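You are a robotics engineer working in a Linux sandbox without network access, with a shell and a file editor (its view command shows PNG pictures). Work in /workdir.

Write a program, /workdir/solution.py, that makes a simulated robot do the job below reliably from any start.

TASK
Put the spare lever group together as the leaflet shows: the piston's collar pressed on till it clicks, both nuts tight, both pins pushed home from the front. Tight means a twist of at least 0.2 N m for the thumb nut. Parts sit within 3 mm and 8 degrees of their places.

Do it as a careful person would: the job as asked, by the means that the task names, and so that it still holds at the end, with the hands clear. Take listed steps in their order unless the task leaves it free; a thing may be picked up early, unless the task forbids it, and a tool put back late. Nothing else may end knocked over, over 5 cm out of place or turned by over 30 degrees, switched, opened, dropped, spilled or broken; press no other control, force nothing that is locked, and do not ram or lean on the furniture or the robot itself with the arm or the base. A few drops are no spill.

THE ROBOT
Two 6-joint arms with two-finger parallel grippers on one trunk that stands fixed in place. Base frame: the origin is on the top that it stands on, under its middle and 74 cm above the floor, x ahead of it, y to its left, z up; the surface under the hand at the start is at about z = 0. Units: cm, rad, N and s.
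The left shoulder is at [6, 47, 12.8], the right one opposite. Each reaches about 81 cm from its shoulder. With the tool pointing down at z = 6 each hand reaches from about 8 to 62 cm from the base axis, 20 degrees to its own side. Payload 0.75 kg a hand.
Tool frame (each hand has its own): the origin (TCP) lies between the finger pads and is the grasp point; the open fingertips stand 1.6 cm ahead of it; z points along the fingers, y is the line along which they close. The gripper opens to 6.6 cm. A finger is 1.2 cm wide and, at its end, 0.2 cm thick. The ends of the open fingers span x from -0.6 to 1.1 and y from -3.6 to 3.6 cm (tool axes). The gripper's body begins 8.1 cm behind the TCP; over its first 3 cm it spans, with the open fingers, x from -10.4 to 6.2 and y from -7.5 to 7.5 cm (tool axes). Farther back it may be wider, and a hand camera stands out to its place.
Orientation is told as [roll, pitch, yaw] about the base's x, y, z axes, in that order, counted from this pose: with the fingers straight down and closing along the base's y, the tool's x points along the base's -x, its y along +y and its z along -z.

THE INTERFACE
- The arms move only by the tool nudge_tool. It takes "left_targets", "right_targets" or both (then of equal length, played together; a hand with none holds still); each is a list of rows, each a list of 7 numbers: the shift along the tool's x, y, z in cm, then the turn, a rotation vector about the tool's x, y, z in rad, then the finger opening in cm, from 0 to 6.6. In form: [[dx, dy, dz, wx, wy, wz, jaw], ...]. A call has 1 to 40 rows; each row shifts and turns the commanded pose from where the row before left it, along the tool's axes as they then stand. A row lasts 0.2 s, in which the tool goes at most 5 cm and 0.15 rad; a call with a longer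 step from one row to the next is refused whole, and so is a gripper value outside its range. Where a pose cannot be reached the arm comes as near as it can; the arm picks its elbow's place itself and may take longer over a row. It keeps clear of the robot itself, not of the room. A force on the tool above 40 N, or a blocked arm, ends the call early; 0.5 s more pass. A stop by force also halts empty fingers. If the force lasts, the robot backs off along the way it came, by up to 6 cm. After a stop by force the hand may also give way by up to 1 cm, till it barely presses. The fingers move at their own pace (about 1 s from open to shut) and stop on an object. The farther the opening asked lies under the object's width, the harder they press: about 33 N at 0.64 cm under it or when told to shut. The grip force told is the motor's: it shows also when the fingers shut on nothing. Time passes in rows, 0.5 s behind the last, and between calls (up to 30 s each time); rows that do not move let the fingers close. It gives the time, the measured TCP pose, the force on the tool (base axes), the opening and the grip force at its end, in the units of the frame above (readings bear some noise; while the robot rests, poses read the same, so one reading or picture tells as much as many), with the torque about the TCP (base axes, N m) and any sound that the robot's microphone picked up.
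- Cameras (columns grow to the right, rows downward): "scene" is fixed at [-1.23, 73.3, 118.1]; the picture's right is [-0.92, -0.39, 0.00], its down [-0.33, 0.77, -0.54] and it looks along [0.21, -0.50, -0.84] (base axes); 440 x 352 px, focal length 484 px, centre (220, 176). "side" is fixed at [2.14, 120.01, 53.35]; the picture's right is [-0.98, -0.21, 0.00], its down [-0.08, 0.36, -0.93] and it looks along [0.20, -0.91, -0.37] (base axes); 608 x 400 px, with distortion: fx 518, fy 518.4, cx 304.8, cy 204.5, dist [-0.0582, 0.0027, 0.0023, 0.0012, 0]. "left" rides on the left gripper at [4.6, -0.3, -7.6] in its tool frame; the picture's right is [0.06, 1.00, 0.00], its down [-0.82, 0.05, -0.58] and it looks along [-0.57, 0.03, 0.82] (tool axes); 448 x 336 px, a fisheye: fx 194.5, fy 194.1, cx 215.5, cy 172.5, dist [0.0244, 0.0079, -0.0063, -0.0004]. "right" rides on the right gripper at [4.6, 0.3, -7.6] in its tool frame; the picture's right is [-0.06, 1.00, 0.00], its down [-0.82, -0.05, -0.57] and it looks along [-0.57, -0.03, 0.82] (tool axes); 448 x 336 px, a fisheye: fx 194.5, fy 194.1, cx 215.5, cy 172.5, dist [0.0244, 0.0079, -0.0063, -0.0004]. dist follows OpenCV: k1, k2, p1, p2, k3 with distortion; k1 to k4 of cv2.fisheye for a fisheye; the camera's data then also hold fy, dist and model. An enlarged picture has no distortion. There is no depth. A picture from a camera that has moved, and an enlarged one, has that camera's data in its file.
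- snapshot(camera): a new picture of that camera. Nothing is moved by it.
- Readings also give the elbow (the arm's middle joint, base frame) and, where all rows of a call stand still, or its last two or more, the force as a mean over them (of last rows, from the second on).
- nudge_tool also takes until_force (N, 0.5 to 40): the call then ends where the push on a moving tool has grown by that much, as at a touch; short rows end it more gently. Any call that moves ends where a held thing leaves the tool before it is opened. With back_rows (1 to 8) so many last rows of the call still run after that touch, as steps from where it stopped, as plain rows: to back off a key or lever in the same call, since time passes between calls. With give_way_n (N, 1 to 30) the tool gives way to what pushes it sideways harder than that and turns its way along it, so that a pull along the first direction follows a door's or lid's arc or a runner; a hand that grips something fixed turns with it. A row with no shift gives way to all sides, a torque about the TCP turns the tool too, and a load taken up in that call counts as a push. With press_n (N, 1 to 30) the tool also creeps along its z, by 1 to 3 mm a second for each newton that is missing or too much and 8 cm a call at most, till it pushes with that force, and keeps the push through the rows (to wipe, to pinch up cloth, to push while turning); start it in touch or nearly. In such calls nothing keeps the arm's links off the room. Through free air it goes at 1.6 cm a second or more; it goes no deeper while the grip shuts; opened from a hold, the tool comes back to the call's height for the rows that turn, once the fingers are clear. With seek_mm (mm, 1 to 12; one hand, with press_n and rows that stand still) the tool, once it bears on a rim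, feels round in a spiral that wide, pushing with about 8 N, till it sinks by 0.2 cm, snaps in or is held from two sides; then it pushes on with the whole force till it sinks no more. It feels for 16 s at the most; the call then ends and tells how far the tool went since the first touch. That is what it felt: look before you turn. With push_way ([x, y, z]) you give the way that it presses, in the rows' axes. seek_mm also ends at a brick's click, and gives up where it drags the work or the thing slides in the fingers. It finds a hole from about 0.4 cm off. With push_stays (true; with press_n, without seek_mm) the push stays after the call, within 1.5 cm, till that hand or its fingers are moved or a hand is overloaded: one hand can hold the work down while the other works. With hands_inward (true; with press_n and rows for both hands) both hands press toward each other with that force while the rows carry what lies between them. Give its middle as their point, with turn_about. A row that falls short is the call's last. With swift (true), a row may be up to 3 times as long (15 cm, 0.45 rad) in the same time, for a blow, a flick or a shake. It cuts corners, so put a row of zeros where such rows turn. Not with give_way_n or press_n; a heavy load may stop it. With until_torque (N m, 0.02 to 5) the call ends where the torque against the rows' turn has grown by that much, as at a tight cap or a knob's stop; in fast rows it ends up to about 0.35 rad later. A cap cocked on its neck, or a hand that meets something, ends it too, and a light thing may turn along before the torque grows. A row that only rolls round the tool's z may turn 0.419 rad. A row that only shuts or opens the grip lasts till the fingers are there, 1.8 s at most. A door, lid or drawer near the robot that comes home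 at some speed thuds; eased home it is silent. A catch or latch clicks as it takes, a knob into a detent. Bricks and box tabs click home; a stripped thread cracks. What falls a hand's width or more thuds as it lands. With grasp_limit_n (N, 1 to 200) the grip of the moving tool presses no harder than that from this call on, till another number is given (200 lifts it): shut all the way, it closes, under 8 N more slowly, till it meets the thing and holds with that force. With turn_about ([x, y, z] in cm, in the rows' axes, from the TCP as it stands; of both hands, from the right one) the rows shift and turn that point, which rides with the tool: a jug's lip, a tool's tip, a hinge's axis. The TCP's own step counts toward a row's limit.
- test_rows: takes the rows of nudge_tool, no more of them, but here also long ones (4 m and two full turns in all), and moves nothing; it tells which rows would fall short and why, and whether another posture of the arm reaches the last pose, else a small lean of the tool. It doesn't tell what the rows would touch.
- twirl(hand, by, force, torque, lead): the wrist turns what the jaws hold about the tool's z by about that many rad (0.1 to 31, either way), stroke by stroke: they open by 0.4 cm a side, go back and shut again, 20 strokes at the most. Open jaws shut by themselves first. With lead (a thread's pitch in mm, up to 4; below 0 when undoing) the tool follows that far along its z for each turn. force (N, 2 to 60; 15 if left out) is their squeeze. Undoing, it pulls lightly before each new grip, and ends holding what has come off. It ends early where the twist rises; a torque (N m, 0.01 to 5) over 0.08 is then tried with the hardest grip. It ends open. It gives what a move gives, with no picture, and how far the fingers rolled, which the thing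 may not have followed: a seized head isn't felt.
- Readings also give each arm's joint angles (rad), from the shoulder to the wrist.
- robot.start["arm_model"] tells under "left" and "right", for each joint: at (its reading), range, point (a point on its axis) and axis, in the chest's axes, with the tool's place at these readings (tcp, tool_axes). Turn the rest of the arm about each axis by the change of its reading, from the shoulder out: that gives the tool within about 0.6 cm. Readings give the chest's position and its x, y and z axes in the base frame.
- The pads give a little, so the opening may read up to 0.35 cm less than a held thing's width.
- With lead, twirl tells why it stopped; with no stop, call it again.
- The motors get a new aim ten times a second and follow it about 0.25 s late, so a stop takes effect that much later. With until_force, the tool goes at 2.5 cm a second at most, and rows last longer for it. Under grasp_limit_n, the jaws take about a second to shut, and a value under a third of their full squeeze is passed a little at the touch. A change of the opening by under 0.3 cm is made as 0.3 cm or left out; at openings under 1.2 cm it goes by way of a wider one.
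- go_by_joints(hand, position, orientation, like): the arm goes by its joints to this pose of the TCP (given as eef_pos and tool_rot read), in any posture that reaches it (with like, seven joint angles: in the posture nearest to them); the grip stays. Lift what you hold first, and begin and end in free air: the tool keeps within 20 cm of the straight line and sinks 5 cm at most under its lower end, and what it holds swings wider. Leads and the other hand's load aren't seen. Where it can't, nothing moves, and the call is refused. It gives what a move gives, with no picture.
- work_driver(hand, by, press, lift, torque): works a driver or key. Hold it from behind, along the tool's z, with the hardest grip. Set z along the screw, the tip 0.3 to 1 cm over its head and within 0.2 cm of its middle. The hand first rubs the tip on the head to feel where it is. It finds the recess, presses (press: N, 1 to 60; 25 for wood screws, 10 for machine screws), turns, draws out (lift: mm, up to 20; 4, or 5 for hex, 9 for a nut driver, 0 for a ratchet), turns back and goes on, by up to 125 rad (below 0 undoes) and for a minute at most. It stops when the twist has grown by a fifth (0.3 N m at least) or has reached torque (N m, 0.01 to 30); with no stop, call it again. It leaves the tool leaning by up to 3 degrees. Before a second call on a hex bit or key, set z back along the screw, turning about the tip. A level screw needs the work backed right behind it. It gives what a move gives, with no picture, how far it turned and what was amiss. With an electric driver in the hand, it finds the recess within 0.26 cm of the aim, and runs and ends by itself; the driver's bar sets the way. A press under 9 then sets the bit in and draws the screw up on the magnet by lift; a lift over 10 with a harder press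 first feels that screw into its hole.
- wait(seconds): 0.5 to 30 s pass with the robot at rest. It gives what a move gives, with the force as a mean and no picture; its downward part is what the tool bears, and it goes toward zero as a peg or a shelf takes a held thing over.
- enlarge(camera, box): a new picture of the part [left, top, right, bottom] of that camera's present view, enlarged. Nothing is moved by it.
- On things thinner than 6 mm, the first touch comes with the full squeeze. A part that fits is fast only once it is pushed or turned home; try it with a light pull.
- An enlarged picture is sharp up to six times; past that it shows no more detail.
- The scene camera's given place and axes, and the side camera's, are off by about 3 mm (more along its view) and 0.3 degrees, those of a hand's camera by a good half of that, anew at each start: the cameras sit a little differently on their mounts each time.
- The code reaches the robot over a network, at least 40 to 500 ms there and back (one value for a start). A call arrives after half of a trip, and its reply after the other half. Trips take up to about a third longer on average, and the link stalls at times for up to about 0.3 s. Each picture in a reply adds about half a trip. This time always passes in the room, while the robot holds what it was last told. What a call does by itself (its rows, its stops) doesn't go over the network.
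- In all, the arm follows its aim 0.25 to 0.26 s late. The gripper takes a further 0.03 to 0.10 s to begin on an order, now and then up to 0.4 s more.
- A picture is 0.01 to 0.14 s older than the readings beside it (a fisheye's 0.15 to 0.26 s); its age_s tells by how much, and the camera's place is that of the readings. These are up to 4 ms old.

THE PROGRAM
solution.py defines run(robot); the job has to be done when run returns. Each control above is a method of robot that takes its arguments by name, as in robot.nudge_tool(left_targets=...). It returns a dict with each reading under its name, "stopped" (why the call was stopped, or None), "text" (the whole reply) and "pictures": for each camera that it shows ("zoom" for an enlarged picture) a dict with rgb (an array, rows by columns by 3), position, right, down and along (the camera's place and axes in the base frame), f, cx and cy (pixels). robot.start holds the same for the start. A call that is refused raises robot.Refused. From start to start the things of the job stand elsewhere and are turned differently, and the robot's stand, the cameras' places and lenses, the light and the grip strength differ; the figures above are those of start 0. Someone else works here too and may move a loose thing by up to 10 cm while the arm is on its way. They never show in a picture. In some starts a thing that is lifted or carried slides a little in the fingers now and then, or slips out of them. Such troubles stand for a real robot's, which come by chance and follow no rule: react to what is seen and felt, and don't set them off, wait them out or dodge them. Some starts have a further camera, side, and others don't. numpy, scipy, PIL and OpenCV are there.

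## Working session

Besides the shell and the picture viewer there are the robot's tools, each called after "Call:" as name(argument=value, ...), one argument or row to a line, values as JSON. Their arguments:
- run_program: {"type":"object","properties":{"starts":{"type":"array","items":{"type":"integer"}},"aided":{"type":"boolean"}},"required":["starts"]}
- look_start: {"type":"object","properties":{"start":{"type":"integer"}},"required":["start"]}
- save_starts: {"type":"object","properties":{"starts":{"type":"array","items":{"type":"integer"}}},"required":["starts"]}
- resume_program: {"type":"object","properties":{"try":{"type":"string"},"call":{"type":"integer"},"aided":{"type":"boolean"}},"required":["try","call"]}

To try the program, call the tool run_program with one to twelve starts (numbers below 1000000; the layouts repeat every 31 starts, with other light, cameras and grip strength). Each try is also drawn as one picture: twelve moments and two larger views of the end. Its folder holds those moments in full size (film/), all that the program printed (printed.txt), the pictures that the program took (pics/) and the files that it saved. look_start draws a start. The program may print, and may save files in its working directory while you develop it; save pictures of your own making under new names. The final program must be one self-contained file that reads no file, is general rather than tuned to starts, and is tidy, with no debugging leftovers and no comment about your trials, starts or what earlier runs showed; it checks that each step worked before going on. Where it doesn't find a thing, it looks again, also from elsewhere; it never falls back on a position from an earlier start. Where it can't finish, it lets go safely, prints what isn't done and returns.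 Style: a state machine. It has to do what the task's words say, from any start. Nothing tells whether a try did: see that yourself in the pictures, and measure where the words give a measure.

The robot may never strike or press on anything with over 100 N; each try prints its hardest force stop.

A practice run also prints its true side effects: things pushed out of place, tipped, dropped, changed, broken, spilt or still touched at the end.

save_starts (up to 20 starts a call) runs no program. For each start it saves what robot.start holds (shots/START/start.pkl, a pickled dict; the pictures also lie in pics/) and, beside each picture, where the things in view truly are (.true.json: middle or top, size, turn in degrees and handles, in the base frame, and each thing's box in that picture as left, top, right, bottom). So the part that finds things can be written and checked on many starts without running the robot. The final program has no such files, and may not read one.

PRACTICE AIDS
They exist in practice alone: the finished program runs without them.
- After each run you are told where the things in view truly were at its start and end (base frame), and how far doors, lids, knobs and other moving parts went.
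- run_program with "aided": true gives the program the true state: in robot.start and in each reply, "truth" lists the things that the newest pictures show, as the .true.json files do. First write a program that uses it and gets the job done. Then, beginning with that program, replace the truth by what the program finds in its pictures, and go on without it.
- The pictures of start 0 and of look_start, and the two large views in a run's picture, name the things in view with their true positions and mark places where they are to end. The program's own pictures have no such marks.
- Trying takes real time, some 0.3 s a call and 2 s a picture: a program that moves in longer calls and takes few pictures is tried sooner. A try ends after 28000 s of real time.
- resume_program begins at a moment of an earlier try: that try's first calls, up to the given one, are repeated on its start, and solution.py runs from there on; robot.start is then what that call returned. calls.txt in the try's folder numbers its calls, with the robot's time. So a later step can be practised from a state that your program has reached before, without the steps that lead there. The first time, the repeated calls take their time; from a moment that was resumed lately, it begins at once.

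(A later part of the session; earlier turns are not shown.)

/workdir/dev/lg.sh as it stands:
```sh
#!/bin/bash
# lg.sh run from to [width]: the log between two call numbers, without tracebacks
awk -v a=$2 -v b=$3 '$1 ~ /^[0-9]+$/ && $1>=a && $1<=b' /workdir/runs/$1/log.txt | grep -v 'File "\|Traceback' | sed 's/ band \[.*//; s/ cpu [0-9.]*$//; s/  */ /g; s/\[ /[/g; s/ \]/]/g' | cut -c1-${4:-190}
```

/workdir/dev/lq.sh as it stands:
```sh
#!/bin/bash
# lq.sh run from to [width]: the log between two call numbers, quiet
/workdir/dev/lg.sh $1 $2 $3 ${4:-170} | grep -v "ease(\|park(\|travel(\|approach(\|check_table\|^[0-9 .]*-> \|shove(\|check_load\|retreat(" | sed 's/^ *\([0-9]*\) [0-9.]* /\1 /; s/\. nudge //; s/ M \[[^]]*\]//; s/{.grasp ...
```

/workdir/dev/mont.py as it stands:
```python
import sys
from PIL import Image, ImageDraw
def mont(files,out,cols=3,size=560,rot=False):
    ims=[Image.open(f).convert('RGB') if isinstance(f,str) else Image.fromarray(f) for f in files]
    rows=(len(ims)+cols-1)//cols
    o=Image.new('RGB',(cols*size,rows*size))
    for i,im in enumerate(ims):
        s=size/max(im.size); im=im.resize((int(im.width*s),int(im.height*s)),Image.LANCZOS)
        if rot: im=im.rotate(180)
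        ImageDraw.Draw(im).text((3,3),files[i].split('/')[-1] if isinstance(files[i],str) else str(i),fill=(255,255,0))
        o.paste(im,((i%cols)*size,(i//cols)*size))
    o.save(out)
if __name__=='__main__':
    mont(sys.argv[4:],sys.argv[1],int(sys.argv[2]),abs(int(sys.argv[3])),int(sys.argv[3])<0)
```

```bash
cd /workdir; python3 dev/mont.py /tmp/m.png 3 420 runs/048_start21/v0888.jpg runs/048_start21/v0889.jpg runs/048_start21/v0890.jpg runs/048_start21/v0895.jpg runs/048_start21/v0898.jpg runs/048_start21/v0899.jpg; dev/lq.sh 048_start21 891 903 170; cat src/d_vision.py
```

```text
891 r 3 pos [15.18 12.8 18.78] F [0.4 13.2 1.8] w 1.26 28.0 
891 STATE search | put a pin in | real 1108
891 search()
891 search_with(left)
892 seen_at_haunt(left,lever)
892 spot(left,lever)
892 search_with(right)
893 seen_at_haunt(right,lever)
893 spot(right,lever)
893 search_with(scene)
894 seen_at_haunt(scene,lever)
895 see lever OK score 0.72 n 363 chi 9.4 off [0.25 -1.12 1.19] [-8.6 -5.7 5.7] sd 1.02 err [0.92 -1.37 -0.78] tilt 11.9/0 yaw -66.8/-67.0
895 STATE fit | put a pin in | real 1112
895 bring(right,_,_)
897 r 3 pos [15.54 10.83 22.05] F [1.4 9.3 0.4] w 1.26 27.1 
898 see pin OK score 0.61 n 99 chi 0.5 off [-0. 0.01 -0.03] [0.2 -0.5 0.2] sd 0.08 err [0.41 0.23 -0.29] tilt 83.3/98 yaw -133.5/-65.0
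898 see lever REJECTED score 0.16 n 470 chi 4.7 off [-0.36 -0.26 0.1] [-0.7 -0.2 0.3] sd 0.45 err [0.92 -1.37 -0.78] tilt 11.9/0 yaw -66.8/-67.0
898 see group head OK score 0.69 n 326 chi 1.0 off [0.05 -0.02 0.03] [-0. 0.2 -0.] sd 0.12 err [0.29 0.14 0.03] tilt 0.1/0 yaw -67.1/-67.0
898 sight(right,lever)
899 see lever REJECTED score 0.15 n 493 chi 9.1 off [0.69 0.19 -0.26] [-1.7 0. 0.4] sd 0.45 err [0.92 -1.33 -0.78] tilt 11.9/0 yaw -66.7/-67.0
900 see lever REJECTED score 0.40 n 644 chi 16.3 off [1.72 -0.69 -0.37] [4.7 7.7 -3.9] sd 1.01 err [0.92 -1.33 -0.78] tilt 11.9/0 yaw -66.7/-67.0
900 TRACE sight < look_at_load < bring < fit
900 PRINT Trouble while trying to put a pin in: the lever is not where it was
900 STATE recover | put a pin in | real 1116
901 r 3 pos [15.52 10.79 22.15] F [0.4 8.1 -1.2] w 1.26 26.9 
902 see pin OK score 0.47 n 218 chi 0.2 off [-0.01 -0. 0.] [-0.3 -0.2 0.1] sd 0.08 err [0.4 0.18 -0.18] tilt 83.1/98 yaw -133.5/-65.0
902 STATE search | put a pin in | real 1121
902 search()
902 search_with(left)
903 seen_at_haunt(left,lever)
903 spot(left,lever)
903 search_with(right)
# ---------------------------------------------------------------- pictures, and fitting shapes to their edges

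class Picture:
    """A camera's picture with its lens; `pose` is the camera's place as the robot tells it."""

    BINS = 8

    def __init__(self, data):
        self.rgb = np.asarray(data["rgb"])
        self.height, self.width = self.rgb.shape[:2]
        self.f = np.array([data["f"], data.get("fy", data["f"])], float)
        self.centre = np.array([data["cx"], data["cy"]], float)
        self.lens, self.dist = data.get("model"), np.array(data.get("dist", ()), float)
        u, _, vt = np.linalg.svd(np.array([data["right"], data["down"], data["along"]], float).T)
        self.pose = frame(u @ vt, data["position"])
        self._gradient, self._maps = None, {}

    def project(self, points):
        """Pixels (whole numbers at their middles) of points given in the camera's axes."""
        points = np.asarray(points, float)
        xy, z = points[..., :2], points[..., 2:]
        if self.lens == "fisheye":
            r = np.linalg.norm(xy, axis=-1, keepdims=True) + 1e-9
            a = np.minimum(np.arctan2(r, z), 1.6)
            xy = xy / r * a * (1 + sum(k * a ** (2 * i + 2) for i, k in enumerate(self.dist)))
        else:
            xy = xy / np.maximum(z, 0.05)
            if len(self.dist):
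                k1, k2, p1, p2, k3 = self.dist
                x, y = xy[..., :1], xy[..., 1:]
                s = np.minimum(x * x + y * y, 2.0)
                xy = xy * (1 + k1 * s + k2 * s * s + k3 * s ** 3) + np.concatenate(
                    [2 * p1 * x * y + p2 * (s + 2 * x * x), p1 * (s + 2 * y * y) + 2 * p2 * x * y], -1)
        return xy * self.f + self.centre - 0.5

    def shows(self, uv, margin=3):
        inside = ((uv[..., 0] > margin) & (uv[..., 0] < self.width - 1 - margin)
                  & (uv[..., 1] > margin) & (uv[..., 1] < self.height - 1 - margin))
        if self.lens == "fisheye":
            inside &= np.linalg.norm((uv - self.centre) / self.f, axis=-1) < 1.08
        return inside

    @property
    def gradient(self):
        """Colour gradients along the columns and rows, with the darks stretched."""
        if self._gradient is None:
            image = cv2.GaussianBlur(np.sqrt(self.rgb.astype(np.float32) + 8) * 22, (0, 0), 0.7)
            self._gradient = [cv2.Sobel(image, cv2.CV_32F, i, 1 - i, ksize=3, scale=1 / 8) for i in (1, 0)]
        return self._gradient

    def edge_maps(self, blur):
        """For each direction, how near each pixel is to an edge that runs across it, from 0 to 1."""
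        if blur not in self._maps:
            gx, gy = self.gradient
            xx, yy, xy = (gx * gx).sum(2), (gy * gy).sum(2), (gx * gy).sum(2)
            angle = 0.5 * np.arctan2(2 * xy, xx - yy)
            power = np.sqrt(xx + yy)
            power = power ** 2 / (power ** 2 + 5.0 ** 2) * (power >= 0.8 * cv2.dilate(power, np.ones((3, 3))))
            disc = cv2.getStructuringElement(cv2.MORPH_ELLIPSE, (2 * int(blur) + 1,) * 2)
            maps = []
            for b in range(self.BINS):
                off = wrap(angle - b * math.pi / self.BINS, math.pi)
                near = cv2.dilate((power * np.exp(-(off / 0.33) ** 2)).astype(np.float32), disc)
                maps.append(cv2.GaussianBlur(near, (0, 0), 0.6 * blur))
            self._maps[blur] = np.array(maps)
        return self._maps[blur]

    def edges_across(self, uv, normal, reach):
        """The strength, from 0 to 1, and the exact offset of the edges on each normal within reach."""
        offsets = np.arange(-reach - 1, reach + 2, dtype=np.float32)
        along = np.c_[-normal[:, 1], normal[:, 0]]
        spots = uv[:, None] + normal[:, None] * offsets[None, :, None]
        gx, gy = (sum(cv2.remap(g, (spots + along[:, None] * s).astype(np.float32), None, cv2.INTER_LINEAR)
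                      for s in (-1.5, 0, 1.5)) / 3 for g in self.gradient)
        nx, ny = normal[:, 0, None, None], normal[:, 1, None, None]
        across = np.linalg.norm(gx * nx + gy * ny, axis=2)
        aside = np.linalg.norm(gy * nx - gx * ny, axis=2)[:, 1:-1]
        before, here, after = across[:, :-2], across[:, 1:-1], across[:, 2:]
        peak = (here > before) & (here >= after)
        fine = 0.5 * (before - after) / np.minimum(before - 2 * here + after, -1e-6)
        strength = peak * here ** 2 / (here ** 2 + 4.0 ** 2) * np.exp(-(np.arctan2(aside, here) / 0.45) ** 2)
        strength *= (here / (here + 25.0)) ** 0.3 * 1.25
        return np.minimum(strength, 1), offsets[1:-1] + np.clip(fine, -0.5, 0.5)


class Fit:
    """A body's pose in a camera's axes, what the edges tell about it, and how well they match."""

    def __init__(self, pose, info, score, count):
        self.pose, self.info, self.score, self.count = pose, info, score, count


def edge_samples(picture, body, pose, blockers, spacing, most=900):
    """Evenly spread points on the body's edges that the picture should show."""
    eye = inv(pose)[:3, 3]
    pixel = max(norm(pose[:3, 3]), 6.0) / picture.f[0]
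    points, tangents = visible_edges(body, eye, max(0.05, spacing * pixel), [(inv(pose) @ M, b) for M, b in blockers])
    uv, _, length = project_edges(picture, pose, points, tangents)
    keep = np.flatnonzero(picture.shows(uv) & (carry(pose, points)[:, 2] > 1) & (length * pixel > 0.2))
    if len(keep) > most:
        keep = keep[np.linspace(0, len(keep) - 1, most).astype(int)]
    return points[keep], tangents[keep]


def project_edges(picture, pose, points, tangents):
    uv = picture.project(carry(pose, points))
    run = (picture.project(carry(pose, points + 0.01 * tangents)) - uv) / 0.01
    return uv, unit(np.c_[-run[:, 1], run[:, 0]]), np.linalg.norm(run, axis=1)


def edge_slopes(picture, pose, points, normal):
    """How far each point moves along its normal, in pixels, for a step of the pose."""
    where = carry(pose, points)
    uv = picture.project(where)
    slope = np.stack([((picture.project(where + 1e-3 * e) - uv) * normal).sum(1) / 1e-3 for e in EYE], 1)
    return np.c_[slope, np.cross(where - pose[:3, 3], slope)]


def match_edges(picture, uv, normal, sigma):
    """For each point: the offset to its edge, the weight of that, and how sure the match is."""
    strength, offset = picture.edges_across(uv, normal, int(math.ceil(3 * sigma)))
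    near = strength * np.exp(-0.5 * (offset / sigma) ** 2)
    total = near.sum(1)
    return (near * offset).sum(1) / (total + 1e-9), total / (total + 0.15), near.max(1)


def refine(picture, body, pose, guess, spread, blockers=(), sigmas=(4, 2.5, 1.5, 1.0)):
    """Pull the pose onto the picture's edges; `guess` with its covariance `spread` holds what they leave open."""
    prior = np.linalg.inv(spread)
    for sigma in sigmas:
        points, tangents = edge_samples(picture, body, pose, blockers, 4)
        if len(points) < 8:
            return None
        for _ in range(4):
            uv, normal, _ = project_edges(picture, pose, points, tangents)
            offset, weight, sure = match_edges(picture, uv, normal, sigma)
            slopes = edge_slopes(picture, pose, points, normal)
            weight = weight / (1.2 ** 2 + sigma ** 2)
            info = slopes.T @ (slopes * weight[:, None])
            step = np.linalg.solve(info + prior, slopes.T @ (weight * offset) * 1.3 + prior @ gap(pose, guess))
            pose = nudged(pose, step)
            if np.abs(slopes @ step).max() < 0.1 * sigma:
                break
    return Fit(pose, info, float(sure.mean()), len(points))


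def slide(picture, body, pose, spread, blockers, tries):
    """Slide the body's outline over the picture as far as `spread` allows; gives the best places with their scores."""
    points, tangents = edge_samples(picture, body, pose, blockers, 7, 260)
    if len(points) < 8:
        return []
    uv, normal, _ = project_edges(picture, pose, points, tangents)
    moves = np.stack([edge_slopes(picture, pose, points, np.tile(e, (len(points), 1))).mean(0) for e in np.eye(2)])
    wander = moves @ spread @ moves.T + np.eye(2)
    reach = np.minimum(3 * np.sqrt(np.diag(wander)), 130)
    pitch = max(1, int(round(reach.max() / 28)))
    du, dv = (np.arange(-(r // pitch), r // pitch + 1).astype(int) * pitch for r in reach)
    maps = picture.edge_maps(max(2, pitch))
    bins = np.round(np.arctan2(normal[:, 1], normal[:, 0]) / math.pi * picture.BINS).astype(int) % picture.BINS
    u, v = np.round(uv[:, :1]).astype(int) + du, np.round(uv[:, 1:]).astype(int) + dv
    inside = ((v >= 0) & (v < picture.height))[:, :, None] & ((u >= 0) & (u < picture.width))[:, None, :]
    values = maps[bins[:, None, None], v.clip(0, picture.height - 1)[:, :, None], u.clip(0, picture.width - 1)[:, None, :]]
    offsets = np.stack(np.meshgrid(du, dv), -1)
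    score = np.where(inside, values, 0.25).mean(0) - 0.004 * (offsets @ np.linalg.inv(wander) * offsets).sum(-1)
    score = score.astype(np.float32)
    peaks = np.argwhere(score >= cv2.dilate(score, np.ones((5, 5))))
    peaks = sorted(peaks, key=lambda p: -score[p[0], p[1]])[:tries]
    gain = spread @ moves.T @ np.linalg.inv(wander)
    return [(float(score[i, j]), nudged(pose, gain @ offsets[i, j])) for i, j in peaks]


def locate(picture, body, guess, spread, blockers=(), starts=None, tries=3):
    """The best fit of a body near a guess, in the camera's axes; None if the picture does not show it."""
    if starts is None:
        starts = [guess] + [nudged(guess, sign * s) for s in unsure_steps(picture, body, guess, spread)
                            for sign in (1, -1)]
    found = sorted((c for pose in starts for c in slide(picture, body, pose, spread, blockers, 2)), key=lambda c: -c[0])
    fits = [refine(picture, body, pose, guess, spread, blockers) for _, pose in found[:tries]]
    fits = [f for f in fits if f]
    prior = np.linalg.inv(spread)
    return max(fits, key=lambda f: f.score - 0.002 * gap(f.pose, guess) @ prior @ gap(f.pose, guess), default=None)


def unsure_steps(picture, body, pose, spread):
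    """Likely steps of the pose that change the outline by more than a slide."""
    points, tangents = edge_samples(picture, body, pose, (), 10, 150)
    if len(points) < 8:
        return []
    slopes = [edge_slopes(picture, pose, points, np.tile(e, (len(points), 1))) for e in np.eye(2)]
    bend = np.vstack([s - s.mean(0) for s in slopes]) / math.sqrt(len(points))
    root = np.linalg.cholesky(spread)
    _, size, ways = np.linalg.svd(bend @ root, full_matrices=False)
    return [root @ way * k for s, way in zip(size[:3], ways) for k in ((0.8, 1.7) if s > 5 else (1.2,)) if s > 2]
```

View /tmp/m.png

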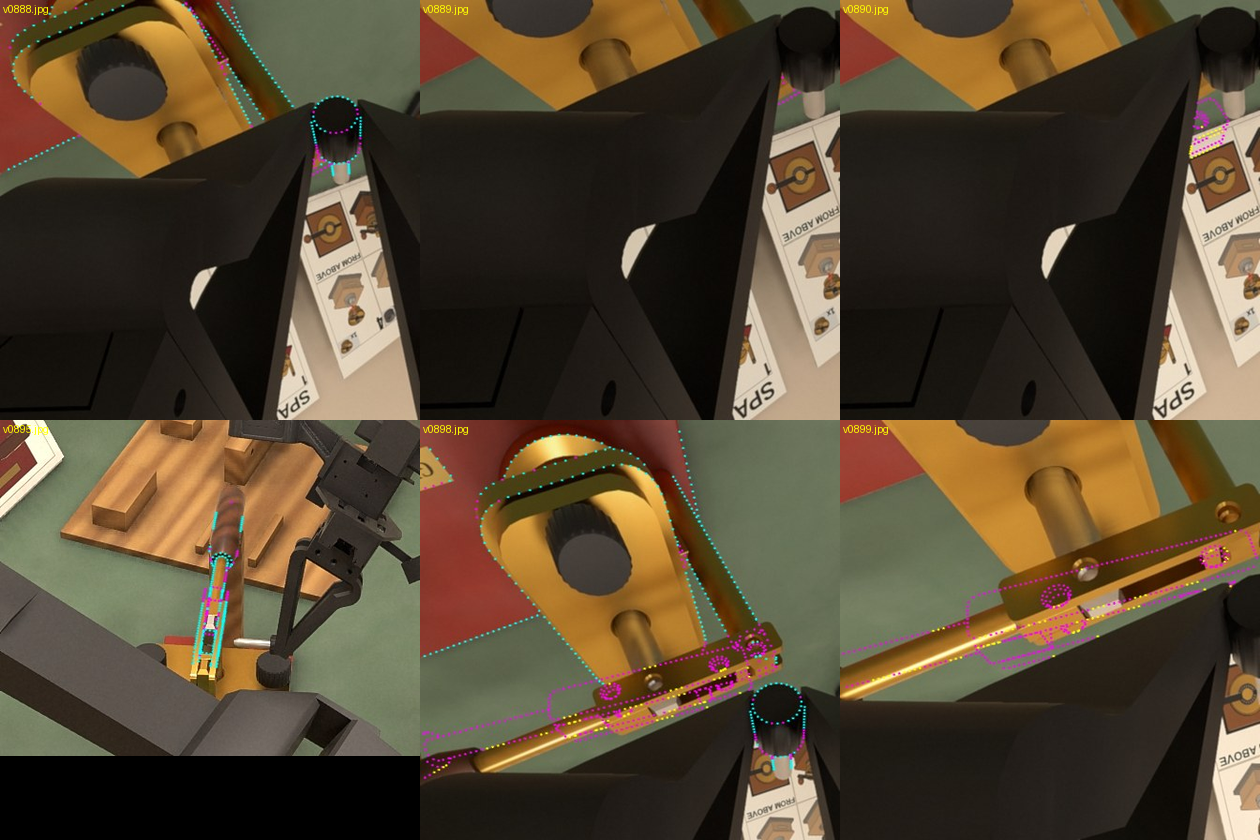

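```bash
cd /workdir; dev/lq.sh 048_start14 196 216 180; echo; grep -a PRINT runs/048_start1/log.txt runs/048_start22/log.txt | cut -c1-170; cat src/c_parts.py | sed -n 1,140p
```

```text
196 l 12 pos [23.02 -7.43 18.85] F [0.8 0.2 -4.7] w 5.64 0.0 
196 STATE check | put the first seal on | real 207
196 CHECKPOINT 03 196
196 STATE fetch | put the spacer ring on | real 207
196 take(spacer ring,_)
197 r 1 pos [26.08 -46.47 30.23] F [1.4 -0.7 2.] w 6.0 0.1 
198 l 35 pos [25.38 47.24 29.79] F [4.6 0. 3.] w 5.64 0.1 
199 l 2 pos [25.5 47.06 29.77] F [-4. 0.5 -6.1] w 5.64 0.2 
200 r 28 pos [46.45 -5.02 18.29] F [-6.3 -7.3 -1.7] w 6.0 0.0 
202 r 8 pos [46.42 -4.91 7.89] F [-1.1 0.1 3.6] w 6.0 0.2 
202 sight(right,spacer ring)
203 see spacer ring OK score 0.87 n 721 chi 1.1 off [0.13 -0.06 0.06] [0.2 0. -0.] sd 0.19 err [-0.06 -0.35 0.02] tilt 0.0/0 yaw 0.0/-24.0
204 r 7 pos [46.53 -4.72 3.28] F [1.7 0.9 3.3] w 6.0 0.1 
204 settled across 0.15 along -0.02 turn 0.2
204 sight(right,spacer ring)
205 see spacer ring OK score 0.78 n 900 chi 0.7 off [0.03 -0. 0.05] [0. -0. -0.] sd 0.11 err [-0.04 -0.3 0.02] tilt 0.0/0 yaw 0.0/-24.0
205 settled across 0.11 along 0.01 turn 0.2
206 r 3 pos [46.55 -4.71 2.69] F [2.5 2. 3.8] w 6.0 0.1 
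207 r 3 pos [46.44 -4.81 2.12] F [2. 1.6 3.] w 6.0 0.1 
207 settled across 0.02 along -0.02 turn 0.1
208 r 1 pos [46.44 -4.72 2.36] F [-5.9 -6.7 -1.5] w 6.0 0.0 
209 r 1 g200 pos [46.62 -4.68 2.81] F [0.7 -0.2 1.2] w 0.0 25.4 
209 TRACE take < fetch
209 CHECKPOINT t209 209
209 PRINT Trouble while trying to put the spacer ring on: the grip on the spacer ring is 0.00 cm wide
209 STATE recover | put the spacer ring on | real 217
210 r 3 g200 pos [46.57 -4.64 2.81] F [-6.5 -5.7 0.] w 0.8 0.0 
210 withdraw(right,_)
211 r 6 pos [46.53 -4.61 5.98] F [-0.2 -0.5 -5.4] w 0.8 0.1 
211 STATE fetch | put the spacer ring on | real 218
211 take(spacer ring,_)
212 r 1 pos [46.62 -4.55 6.3] F [3.3 4.3 -3.7] w 5.97 0.0 
214 r 2 pos [46.39 -4.78 7.9] F [-0.1 0.4 -4.7] w 5.97 0.2 
214 sight(right,spacer ring)
215 see spacer ring REJECTED score 0.09 n 716 chi 2.0 off [-0.16 -0.02 -0.01] [0.2 -0. -0.] sd 0.12 err [0.26 -0.9 0.02] tilt 0.0/0 yaw 0.0/-20.0
216 see spacer ring OK score 0.86 n 714 chi 0.5 off [0.7 0.09 0.13] [0.1 0. -0.] sd 1.01 err [-0.09 -0.27 0.02] tilt 0.0/0 yaw 0.0/-20.0

runs/048_start1/log.txt: 787 1341.2  PRINT Trouble while trying to put a pin in: the pin does not go in
runs/048_start1/log.txt: 911 1523.0  PRINT The lever group is put together.
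runs/048_start22/log.txt: 796 1287.2  PRINT Trouble while trying to put a pin in: the pin does not come out
runs/048_start22/log.txt: 867 1413.4  PRINT The lever group is put together.
# ---------------------------------------------------------------- solids, for keeping clear

def block(x0, x1, y0, y1, z0, z1, corner=0.0, hole=0.0, at=np.eye(4)):
    """A solid: its pose, and its half sizes, corner radius and the radius of a hole along its z."""
    middle = shift((x0 + x1) / 2, (y0 + y1) / 2, (z0 + z1) / 2)
    return at @ middle, np.array([(x1 - x0) / 2, (y1 - y0) / 2, (z1 - z0) / 2, corner, hole])


def column(r, z0, z1, hole=0.0, at=np.eye(4)):
    return block(-r, r, -r, r, z0, z1, r, hole, at)


def posed(pose, solids):
    return [(pose @ at, size) for at, size in solids]


def skin(corners, spacing):
    """Points on the sides of a solid given by two matching loops of corners, and on its ends."""
    low, high = (np.array(c, float) for c in corners)
    levels = np.linspace(0, 1, int(math.ceil(np.linalg.norm(high - low, axis=1).max() / spacing)) + 1)
    points = []
    for t in levels:
        ring = low + (high - low) * t
        for a, b in zip(ring, np.roll(ring, -1, 0)):
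            points.append(np.linspace(a, b, int(math.ceil(norm(b - a) / spacing + 1e-6)), endpoint=False))
    for ring in (low, high):
        n = int(math.ceil(max(norm(ring[1] - ring[0]), norm(ring[2] - ring[1])) / spacing)) + 1
        points += [np.linspace(a, b, n)[1:-1] for a, b in
                   zip(np.linspace(ring[0], ring[1], n)[1:-1], np.linspace(ring[3], ring[2], n)[1:-1])]
    return np.vstack(points)


def solid_skin(solid, spacing):
    at, (x, y, z, corner, hole) = solid
    points = skin([[(a, b, h) for a, b in outline(-x, x, -y, y)] for h in (-z, z)], spacing)
    core = np.clip(points[:, :2], [corner - x, corner - y], [x - corner, y - corner])
    off = points[:, :2] - core
    points[:, :2] = core + off * np.minimum(1, corner / (np.linalg.norm(off, axis=1, keepdims=True) + 1e-9))
    return carry(at, points[np.hypot(points[:, 0], points[:, 1]) >= hole])


class Room:
    """Solids, the table and other clutter, with the distance from points to the nearest of them."""

    def __init__(self, solids, clutter=None, table=True):
        self.back = np.array([inv(at)[:3] for at, _ in solids]).reshape(-1, 3, 4)
        self.size = np.array([size for _, size in solids]).reshape(-1, 5)
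        self.clutter, self.table = clutter, table

    def distance(self, points, within=6.0):
        nearest = np.minimum(points[:, 2], within) if self.table else np.full(len(points), within)
        if self.clutter:
            nearest = np.minimum(nearest, self.clutter.distance(points))
        middle = (points.min(0) + points.max(0)) / 2
        span = norm(points.max(0) - middle) + within
        near = np.linalg.norm(np.maximum(np.abs(self.back @ np.r_[middle, 1]) - self.size[:, :3], 0), axis=1) < span
        if near.any():
            local = np.abs(self.back[near, :, :3] @ points.T + self.back[near, :, 3:])
            x, y, z, corner, hole = self.size[near].T[:, :, None]
            across = outside(local[:, 0] - x + corner, local[:, 1] - y + corner) - corner
            across = np.where(hole > 0, np.maximum(across, hole - np.hypot(local[:, 0], local[:, 1])), across)
            nearest = np.minimum(nearest, outside(across, local[:, 2] - z).min(0))
        return nearest


def outside(a, b):
    """The signed distance to the quadrant in which a and b are both below zero."""
    return np.hypot(np.maximum(a, 0), np.maximum(b, 0)) + np.minimum(np.maximum(a, b), 0)


# ---------------------------------------------------------------- the parts, each in its own frame

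class Kind:
    """A kind of part: the shapes that show, the solids to keep clear of, and its symmetry about z (0: round)."""

    def __init__(self, name, body, solids, symmetry, kg=0.1):
        self.name, self.body, self.solids, self.symmetry, self.kg = name, body, solids, symmetry, kg
        self.points = np.vstack([solid_skin(s, 0.9) for s in solids])
        self.low, self.high = self.points.min(0), self.points.max(0)
        self.middle = (self.low + self.high) / 2
        self.radius = float(np.linalg.norm(self.points - self.middle, axis=1).max())


ALONG_X, ALONG_Y = frame(rot_y(math.pi / 2)), frame(rot_x(-math.pi / 2))
FRONT = np.array([0.0, -1.0, 0.0])  # the side of the head's label, and of the pins' heads on the board
POST_X, STUD_Y, STUD_TOP, PIVOT_Z, ROD_TOP = -4.8, 4.6, 11.52, 14.8, 15.8


def tongue(x, hole_z):
    """The flat end with a cross hole that the post and the piston rod have."""
    flats = outline(x - 0.68, x + 0.68, -0.4, 0.4)
    return [prism(flats, hole_z - 0.8, hole_z + 0.68, holes=[((x, 0, hole_z), (0, 1, 0), 0.435)]),
            prism(flats, hole_z + 0.68, hole_z + 1, top=outline(x - 0.5, x + 0.5, -0.22, 0.22), draw="ts"),
            bore(0.343, 0.08, -0.4, 0.4, shift(x, 0, hole_z) @ ALONG_Y)]


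def ring(inner, outer, c, squash=0.0):
    """A ring with chamfers, squashed along its y by a share of its width."""
    return [Lathe([(inner, c), (inner, 0.8 - c), (inner + c, 0.8), (outer - c, 0.8), (outer, 0.8 - c), (outer, c),
                   (outer - c, 0), (inner + c, 0), (inner, c)], np.diag([1, 1 - squash, 1, 1]),
                  walls=(4,), mute=(6, 7, 8))]


def seal_body(width=4.8):
    return ring(1.45, 2.4, 0.08, max(0.0, 1 - (width + 0.05) / 4.8))


def cheek(y0, y1):
    pivots = (0.0, POST_X)
    return [prism(outline(-6.0, 2.6, -0.8, 0.8, 0.27, 2), y0, y1, ALONG_Y,
                  holes=[((x, 0, 0), (0, 0, 1), 0.435) for x in pivots]),
            *(bore(0.344, 0.08, y0, y1, shift(x) @ ALONG_Y) for x in pivots)]


HEAD = Kind(
    "group head",
    [box(-6.56, 14.58, -5.35, 5.35, 0, 1.2),
     box(4.8, 10.86, -4.31, -2.9, 1.1, 1.22, draw="t"),
     Lathe([(3.9, 1.2), (3.9, 2.24), (3.4, 2.74), (3.4, 8.12)], mute=(0, 2, 3), walls=()),
     prism(outline(-3.5, 3.5, -5.8, 5.8, 1.58), 8.12, 9.12, holes=[((0, 0, 0), (0, 0, 1), 2.865)]),
     Lathe([(2.855, 9.12), (2.745, 9.01), (2.745, 3.0)], mute=(2,), walls=()),
     *(Lathe([(0.38, 9.12), (0.38, STUD_TOP - 0.08), (0.3, STUD_TOP), (0, STUD_TOP)], shift(0, y))
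       for y in (STUD_Y, -STUD_Y)),
     Lathe([(0.795, 1.2), (0.795, 14.0), (0, 14.0)], shift(POST_X), mute=(0,)),
     *tongue(POST_X, PIVOT_Z),
     box(11.55, 13.51, -1.27, 1.27, 1.2, 13.58)],
    [block(-6.56, 14.58, -5.35, 5.35, 0, 1.2), column(3.9, 1.2, 8.12, 2.745),
     block(-3.5, 3.5, -5.8, 5.8, 8.12, 9.12, 1.58, 2.745),
     column(0.38, 9.12, STUD_TOP, at=shift(0, STUD_Y)), column(0.38, 9.12, STUD_TOP, at=shift(0, -STUD_Y)),
     column(0.8, 1.2, 14.0, at=shift(POST_X)), block(POST_X - 0.68, POST_X + 0.68, -0.4, 0.4, 14.0, ROD_TOP),
     block(11.55, 13.51, -1.27, 1.27, 1.2, 13.58)], 1)
BOARD_BLOCKS = [(-11.5, 11.5, -13, 13, 0, 0.8), (1, 10, 0, 2.03, 0.8, 4.82), (-9.52, -2.56, 7.34, 10.71, 0.8, 3.03),
                (6, 8.48, 7.34, 10.71, 0.8, 2.75), (-10, -3.05, -0.37, 0.37, 0.8, 1.8), (-10, -3.05, -5.37, -4.63, 0.8, 1.8)]
BOARD = Kind("parts board", [box(*b) for b in BOARD_BLOCKS], [block(*b) for b in BOARD_BLOCKS], 1)
LINER = Kind(
    "liner",
    [Lathe([(2.42, 0), (2.42, 6.27), (2.55, 6.4), (3.0, 6.4), (3.0, 6.1), (2.715, 6.1), (2.715, 0.15), (2.565, 0),
            (2.42, 0)], walls=(3, 5), mute=(7, 8))],
    [column(2.715, 0, 6.1, 2.42), column(3.0, 6.1, 6.4, 2.42)], 0)
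PISTON = Kind(
```

```bash
cd /workdir; cat src/f_arms.py; sed -n 140,212p src/c_parts.py
```

```text
# ---------------------------------------------------------------- the arms

UPPER_ARM, ELBOW_SET, FOREARM, HAND = 30.585, 0.1961, 30.0, 19.97
JOINT_LOW = np.array([-2.9, -1.6, ELBOW_SET + 0.44, -2.9, 0.3, -2.9])
JOINT_HIGH = np.array([2.9, 1.14, 2.9, 2.9, 2.12, 2.9])
JOINT_SLACK = np.array([0.1, 0.06, 0.16, 0.1, 0.06, 0.1])  # what is left beyond the limits that plans keep to
ELBOW_OUTWARD, WRIST_FROM_WAIST = 11.0, 10.0
SHOULDER_LIFTS = 144.0  # kg cm


def arm_frames(shoulder, q):
    """The tool's pose for these joint angles, with a point on each joint's axis and that axis."""
    waist = rot_z(q[0])
    forearm = waist @ rot_y(q[1] + q[2])
    elbow = shoulder + waist @ rot_y(q[1] + ELBOW_SET)[:, 2] * UPPER_ARM
    wrist = elbow + forearm[:, 2] * FOREARM
    rolled = forearm @ rot_z(q[3])
    R = rolled @ rot_y(q[4]) @ rot_z(q[5])
    return (frame(R, wrist + R[:, 2] * HAND), [shoulder, shoulder, elbow, wrist, wrist, wrist],
            [UP, waist[:, 1], waist[:, 1], forearm[:, 2], rolled[:, 1], R[:, 2]])


def arm_angles(shoulder, pose):
    """The joint angles for a pose, with the elbow up and the wrist bent forward; out of reach, the arm is straight."""
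    x, y, z = pose[:3, 3] - pose[:3, 2] * HAND - shoulder
    c = (x * x + y * y + z * z - UPPER_ARM ** 2 - FOREARM ** 2) / (2 * UPPER_ARM * FOREARM)
    bend = math.acos(min(1.0, max(-1.0, c)))
    waist = math.atan2(y, x)
    rise = math.atan2(math.hypot(x, y), z) - math.atan2(FOREARM * math.sin(bend), UPPER_ARM + FOREARM * math.cos(bend))
    N = (rot_z(waist) @ rot_y(rise + bend)).T @ pose[:3, :3]
    return np.array([waist, rise - ELBOW_SET, bend + ELBOW_SET, math.atan2(N[1, 2], N[0, 2]),
                     math.acos(min(1.0, max(-1.0, N[2, 2]))), math.atan2(N[2, 1], -N[2, 0])])


def wrist_reach(q):
    return UPPER_ARM * math.sin(q[1] + ELBOW_SET) + FOREARM * math.sin(q[1] + q[2])


def usual_band(q):
    """How far friction lets each joint trail its aim; at the shoulder that grows with the weight that it bears."""
    return np.radians([0.14, 0.21 + 0.0194 * wrist_reach(q), 0.43, 0.13, 0.22, 0.16])


class Arm:
    """An arm whose joints stand off their readings by `offsets`, and trail their `aim` by `friction` usual bands."""

    USUAL_SAG = np.radians([0.2, 0.4, 0.4, 0.2, 0.3, 0.2])

    def __init__(self, name, start, belief):
        self.name, self.belief = name, belief
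        self.shoulder = np.round(start["chest position"], 1) + start["arm_model"][name]["point"][1]
        self.offsets, self.slot = np.zeros(6), belief.enrol(self)
        belief.restart(self, np.diag([0.02, 0.015, 0.02, 0.045, 0.035, 0.035]) ** 2)
        self.jaw, self.held, self.grip_width, self.lane, self.payload = JAW_MAX, None, 0.0, UP, 0.0
        self.read(start)
        self.friction, self.drag_cov = np.ones(6), np.zeros((12, 12))
        self.drag_cov[6:, 6:] = np.diag([0.2, 0.08, 0.2, 0.2, 0.2, 0.2]) ** 2 + 0.1 ** 2
        self.forget_aim()
        self.camera = Camera(belief, name, start["pictures"][name], self)
        self.fingers = Node(belief, np.eye(4), spread(0.03, 0.03, 0.004, 0.004), self)

    def read(self, reply):
        roll, pitch, yaw = reply[self.name + "_tool_rot"]
        pose = frame(rot_z(yaw) @ rot_y(pitch) @ rot_x(roll) @ DOWNWARD, reply[self.name + "_eef_pos"])
        self.reading = arm_angles(self.shoulder, pose)
        self.width = reply[self.name + "_width"]
        self.force = np.array(reply.get(self.name + "_mean force", reply[self.name + "_wrist_force"]))
        self.moment = np.array(reply[self.name + "_moment"])

    @property
    def q(self):
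        return self.reading + self.offsets

    def band(self, q):
        return self.friction * usual_band(q)

    def pose_at(self, q):
        return arm_frames(self.shoulder, q)[0]

    def world(self):
        return self.pose_at(self.q)

    def slopes(self, point):
        slopes = np.zeros((6, len(self.belief.cov)))
        _, points, axes = arm_frames(self.shoulder, self.q)
        slopes[:, self.slot] = np.vstack([np.cross(axes, point - np.array(points)).T, np.transpose(axes)])
        return slopes

    def correct(self, step):
        self.offsets = self.offsets + step

    def burden(self, q):
        """What the shoulder bears of the arm's own weight and of the payload that plans reckon with, in kg cm."""
        outward = math.cos(q[1] + q[2]) * math.cos(q[3]) * math.sin(q[4]) + math.sin(q[1] + q[2]) * math.cos(q[4])
        return (2.2 + self.payload) * wrist_reach(q) + (0.4 + self.payload) * outward * (HAND + PINCH[2])

    def excess(self, q):
        """The share of the slack that a posture uses up: at a joint, near the waist, with the elbow out, or in strength."""
        reading = q - self.offsets
        outward = UPPER_ARM * math.sin(q[1]) * math.sin(q[0]) * np.sign(self.shoulder[1])
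        return max((np.maximum(JOINT_LOW - reading, reading - JOINT_HIGH) / JOINT_SLACK).max(),
                   (WRIST_FROM_WAIST - wrist_reach(q)) / 3, outward - ELBOW_OUTWARD, (self.burden(q) - SHOULDER_LIFTS) / 5)

    def reach(self, pose, slack=0.0):
        """The joint angles for a true pose, or None if they would use more than this share of the slack."""
        q = arm_angles(self.shoulder, pose)
        return q if self.excess(q) <= slack else None

    def outline_at(self, q, width):
        """Points on the fingers, on the rest of the hand and along the arm's middle line, in the base frame."""
        pose, points, _ = arm_frames(self.shoulder, q)
        links = np.vstack([np.linspace(points[1], points[2], 7)[4:], np.linspace(points[2], points[3], 9)])
        return carry(pose, finger_points(width)), carry(pose, PALM_SKIN), links

    def solids(self):
        pose, points, _ = arm_frames(self.shoulder, self.q)
        solids = posed(pose, PALM + [block(-2.9, 2.5, -6.1, 6.1, -7.7, 1.6)])
        for a, b in ((points[1], points[2]), (points[2], points[3])):
            solids.append(column(5.0, -4.0, norm(b - a) + 3.0, at=frame(turn_onto(UP, unit(b - a)), a)))
        return solids

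    def jacobian(self, point):
        return self.slopes(point)[:, self.slot]

    def forget_aim(self):
        """After a move that the robot ended itself, the aim is only known to lie within the band."""
        self.aim, self.way = self.reading.copy(), np.zeros(6)
        self.drag_cov[:6] = self.drag_cov[:, :6] = 0
        self.drag_cov[:6, :6] = np.diag(self.band(self.q) ** 2)

    def lose_aim(self):
        """After a move that fell short, the aim may be anywhere near."""
        self.forget_aim()
        self.doubt_aim([3.0] * 6)

    def doubt_aim(self, degrees):
        self.drag_cov[:6, :6] += np.diag(np.radians(degrees) ** 2)

    def rows_through(self, postures, speed):
        """Rows along straight lines in joint space, with the aim of each joint that moves led by its friction."""
        here = self.reading
        aims = [self.pose_at(self.aim)]
        for q in postures:
            change = q - self.offsets - here
            self.way = np.sign(change) * (np.abs(change) > 3e-4)
            lead = self.way * self.band(q)
            for count in itertools.count(max(1, int(np.abs(change).max() / 0.14))):
                t = np.arange(1, count + 1) / count
                t = t if count < 4 or len(postures) > 4 else t - 0.1 * np.sin(2 * math.pi * t)
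                leg = [self.pose_at(here + change * s + lead) for s in t]
                steps = [gap(a, b) for a, b in zip([self.pose_at(here + lead)] + leg, leg)]
                if all(norm(s[:3]) < speed and norm(s[3:]) < 0.135 for s in steps):
                    break
            aims, here = aims + leg, here + change
            self.aim = here + lead
        return rows_between(aims)

    def rows_to_rest(self):
        """A row that takes the friction's lead out of the aim, so that the joints do not creep on."""
        led, self.aim = self.aim, self.reading.copy()
        return rows_between([self.pose_at(led), self.pose_at(self.aim)])

    def scatter(self):
        """The covariance by which the joints' aim differs from call to call."""
        back = np.linalg.inv(self.jacobian(self.world()[:3, 3]))
        return back @ spread(0.06, 0.06, 0.002, 0.002) @ back.T

    def book(self, far, free):
        """Learn from where the joints came to rest: each one that was driven trails its aim by its band."""
        scatter = self.scatter()
        self.drag_cov[:6, :6] += scatter * (0.08 if free else 0.4) + far * np.diag(self.USUAL_SAG ** 2)
        self.drag_cov[6:, 6:] += far * np.diag([0.12, 0.05, 0.12, 0.12, 0.12, 0.12]) ** 2
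        driven = self.way != 0
        if driven.any():
            H = np.c_[np.eye(6), -np.diag(self.way * usual_band(self.q))][driven]
            gain = self.drag_cov @ H.T @ np.linalg.inv(H @ self.drag_cov @ H.T + scatter[driven][:, driven])
            step = gain @ (self.reading - self.aim + self.way * self.band(self.q))[driven]
            self.drag_cov -= gain @ H @ self.drag_cov
            self.aim = self.aim + step[:6]
            self.friction = np.clip(self.friction + step[6:] * free, 0.4, 1.9)

    def step_toward(self, goal, point, way, along):
        """The posture that brings `point` surest onto its goal; friction holds the joints that are not driven.

        `along` is the error along `way` that is as bad as half a millimetre across it.
        """
        here = self.world()
        spot = carry(here, point)
        weights = np.zeros((6, 6))
        weights[:3, :3] = (EYE - np.outer(way, way)) / 0.05 + np.outer(way, way) / along
        weights[3:, 3:] = EYE / 0.009
        slopes = weights @ self.jacobian(spot)
        wanted = weights @ np.r_[carry(goal, point) - spot, gap(here, goal)[3:]]
        scatter, usual = self.scatter(), usual_band(self.q)
        shaken = np.clip(1 - 0.6 * self.band(self.q) / np.sqrt(np.diag(scatter)), 0, 1)
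        options = []
        for used in itertools.product((False, True), repeat=6):
            used, change = np.array(used), np.zeros(6)
            change[used] = np.linalg.lstsq(slopes[:, used], wanted, rcond=None)[0]
            H = slopes @ (np.c_[np.eye(6), -np.diag(np.sign(change) * usual)] * used[:, None])
            S = slopes * np.where(used, 1, shaken)
            doubt = np.trace(H @ self.drag_cov @ H.T + S @ scatter @ S.T)
            options.append((norm(slopes @ change - wanted) ** 2 + doubt, change))
        return self.q + min(options, key=lambda o: o[0])[1]


def rows_between(poses):
    """The rows that take the tool from the first pose through the others."""
    steps = []
    for a, b in zip(poses, poses[1:]):
        count = int(max(norm(gap(a, b)[:3]) / 4.8, norm(gap(a, b)[3:]) / 0.148)) + 1
        steps += [inv(blend(a, b, i / count)) @ blend(a, b, (i + 1) / count) for i in range(count)]
    return [[*map(float, s[:3, 3]), *map(float, rotvec(s[:3, :3]))] for s in steps]
PISTON = Kind(
    "piston",
    [Lathe([(0, 0), (2.35, 0), (2.35, 0.78), (1.39, 0.78), (1.39, 2.98), (1.19, 3.18), (0.795, 3.18)]),
     Lathe([(0.795, 3.18), (0.795, 10.93), (0.725, 11.0), (0, 11.0)], mute=(0,)),
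     *tongue(0, 11.8)],
    [column(2.35, 0, 0.8), column(1.39, 0.8, 3.2), column(0.8, 3.2, 11.0), block(-0.68, 0.68, -0.4, 0.4, 11.0, 12.8)], 2)
SEAL = Kind("seal", seal_body(), [column(2.4, 0, 0.8, 1.45)], 0)
SPACER = Kind("spacer ring", ring(1.43, 2.3, 0.087), [column(2.3, 0, 0.8, 1.43)], 0)
COLLAR = Kind(
    "collar",
    [Lathe([(0.828, 0), (0.828, 1.6), (1.25, 1.6), (1.35, 1.5), (1.35, 0.4), (2.2, 0.4), (2.2, 0), (0.828, 0)],
           walls=(3, 5), mute=(7,))],
    [column(2.2, 0, 0.4, 0.83), column(1.35, 0.4, 1.6, 0.83)], 0)
COVER_HOLES = [(0, 0.845), (STUD_Y, 0.454), (-STUD_Y, 0.454)]
COVER = Kind(
    "cover",
    [prism(outline(-2.9, 2.9, -5.8, 5.8, 1.39), 0, 1, holes=[((0, y, 0), (0, 0, 1), r + 0.125) for y, r in COVER_HOLES]),
     *(bore(r, 0.115, 0, 1, shift(0, y)) for y, r in COVER_HOLES)],
    [block(-2.9, 2.9, -5.8, 5.8, 0, 1, 1.39, 0.845)], 2, kg=0.54)
NUT = Kind("thumb nut", [Lathe([(0, 0), (1.28, 0), (1.25, 1.53), (0, 1.53)])], [column(1.3, 0, 1.6)], 0)
LEVER = Kind(
    "lever",
    [*cheek(0.44, 0.84), *cheek(-0.84, -0.44), box(-4.08, -3.52, -0.44, 0.44, -0.8, 0.8),
     box(0.73, 2.6, -0.44, 0.44, -0.8, 0.8), Lathe([(0.48, 2.6), (0.48, 8.02)], ALONG_X),
     Lathe([(0, 8.02), (0.77, 8.02), (1.08, 9.19), (1.08, 16.02), (0.68, 16.84), (0, 16.84)], ALONG_X, mute=(2, 3))],
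    [block(-6.0, 2.6, -0.84, 0.84, -0.8, 0.8), column(0.48, 2.6, 8.02, at=ALONG_X),
     column(1.1, 8.02, 16.84, at=ALONG_X)], 1)
PIN = Kind(
    "pin",
    [Lathe([(0, -1.6), (0.61, -1.6), (0.69, -1.52), (0.69, 0), (0.3, 0)], mute=(2,)),
     Lathe([(0.3, 0), (0.3, 2.2), (0.12, 2.5), (0, 2.5)], mute=(0, 1))],
    [column(0.69, -1.6, 0), column(0.3, 0, 2.5)], 0)

# Where the board keeps its parts.
ON_BOARD = [(COVER, shift(-6.54, -2.49, 1.8)), (LEVER, shift(-5.35, 9.03, 3.9)),
            (PIN, shift(2.97, -0.05, 3.37) @ ALONG_Y), (PIN, shift(8.0, -0.05, 3.37) @ ALONG_Y)]
BOARD_TOP = 0.8


def rest_of(kind):
    """How a part lies on a level top."""
    return {PIN: shift(z=0.69) @ ALONG_X, LEVER: shift(z=0.8) @ frame(rot_y(-0.02))}.get(kind, np.eye(4))


# ---------------------------------------------------------------- the hand, in the tool's frame

JAW_MAX = 6.6
PINCH = np.array([0.385, 0.0, 1.575])  # between the ends of the fingertips
FINGER_LOOPS = [[(x, y, z) for x, y in outline(*span)] for z, span in (
    (1.575, (-0.117, 0.888, -0.008, 0.15)), (-3.5, (-1.95, 1.82, 0.51, 2.62)), (-5.0, (-2.6, 2.4, 0.65, 2.8)),
    (-7.8, (-2.0, 2.0, 0.75, 2.8)))]
KNUCKLE = [(2.4, 0.8, -3.9), (2.4, 2.8, -3.9)]
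PALM = [block(-2.4, 2.4, -7.5, 7.5, -10.1, -7.7), block(2.4, 6.2, -1.4, 1.4, -9.8, -7.0),
        block(-11.0, -2.4, -2.3, 2.3, -14.5, -8.1), block(-3.2, 3.2, -3.5, 3.5, -22.0, -10.1)]
FINGER_SKIN = np.vstack([skin(FINGER_LOOPS[i:i + 2], spacing) for i, spacing in enumerate((0.5, 0.9, 1.2))])
PALM_SKIN = np.vstack([solid_skin(s, 1.6) for s in PALM])


def finger_points(width):
    side = FINGER_SKIN + (0, width / 2, 0)
    return np.vstack([side, side * (1, -1, 1)])


def finger_body(width):
    """The fingers as the hand's camera sees them."""
    body = []
    for sign in (1, -1):
        tip, root, *rest = ([(x, sign * (y + width / 2), z) for x, y, z in ring] for ring in [*FINGER_LOOPS, KNUCKLE])
        half = [np.add(a, b) / 2 for a, b in zip(tip, root)]
        body += [Hull(tip + root, [(tip[2], tip[3]), (tip[0], half[0]), (tip[2], half[2])]), Hull(sum(rest, root))]
    return body
```

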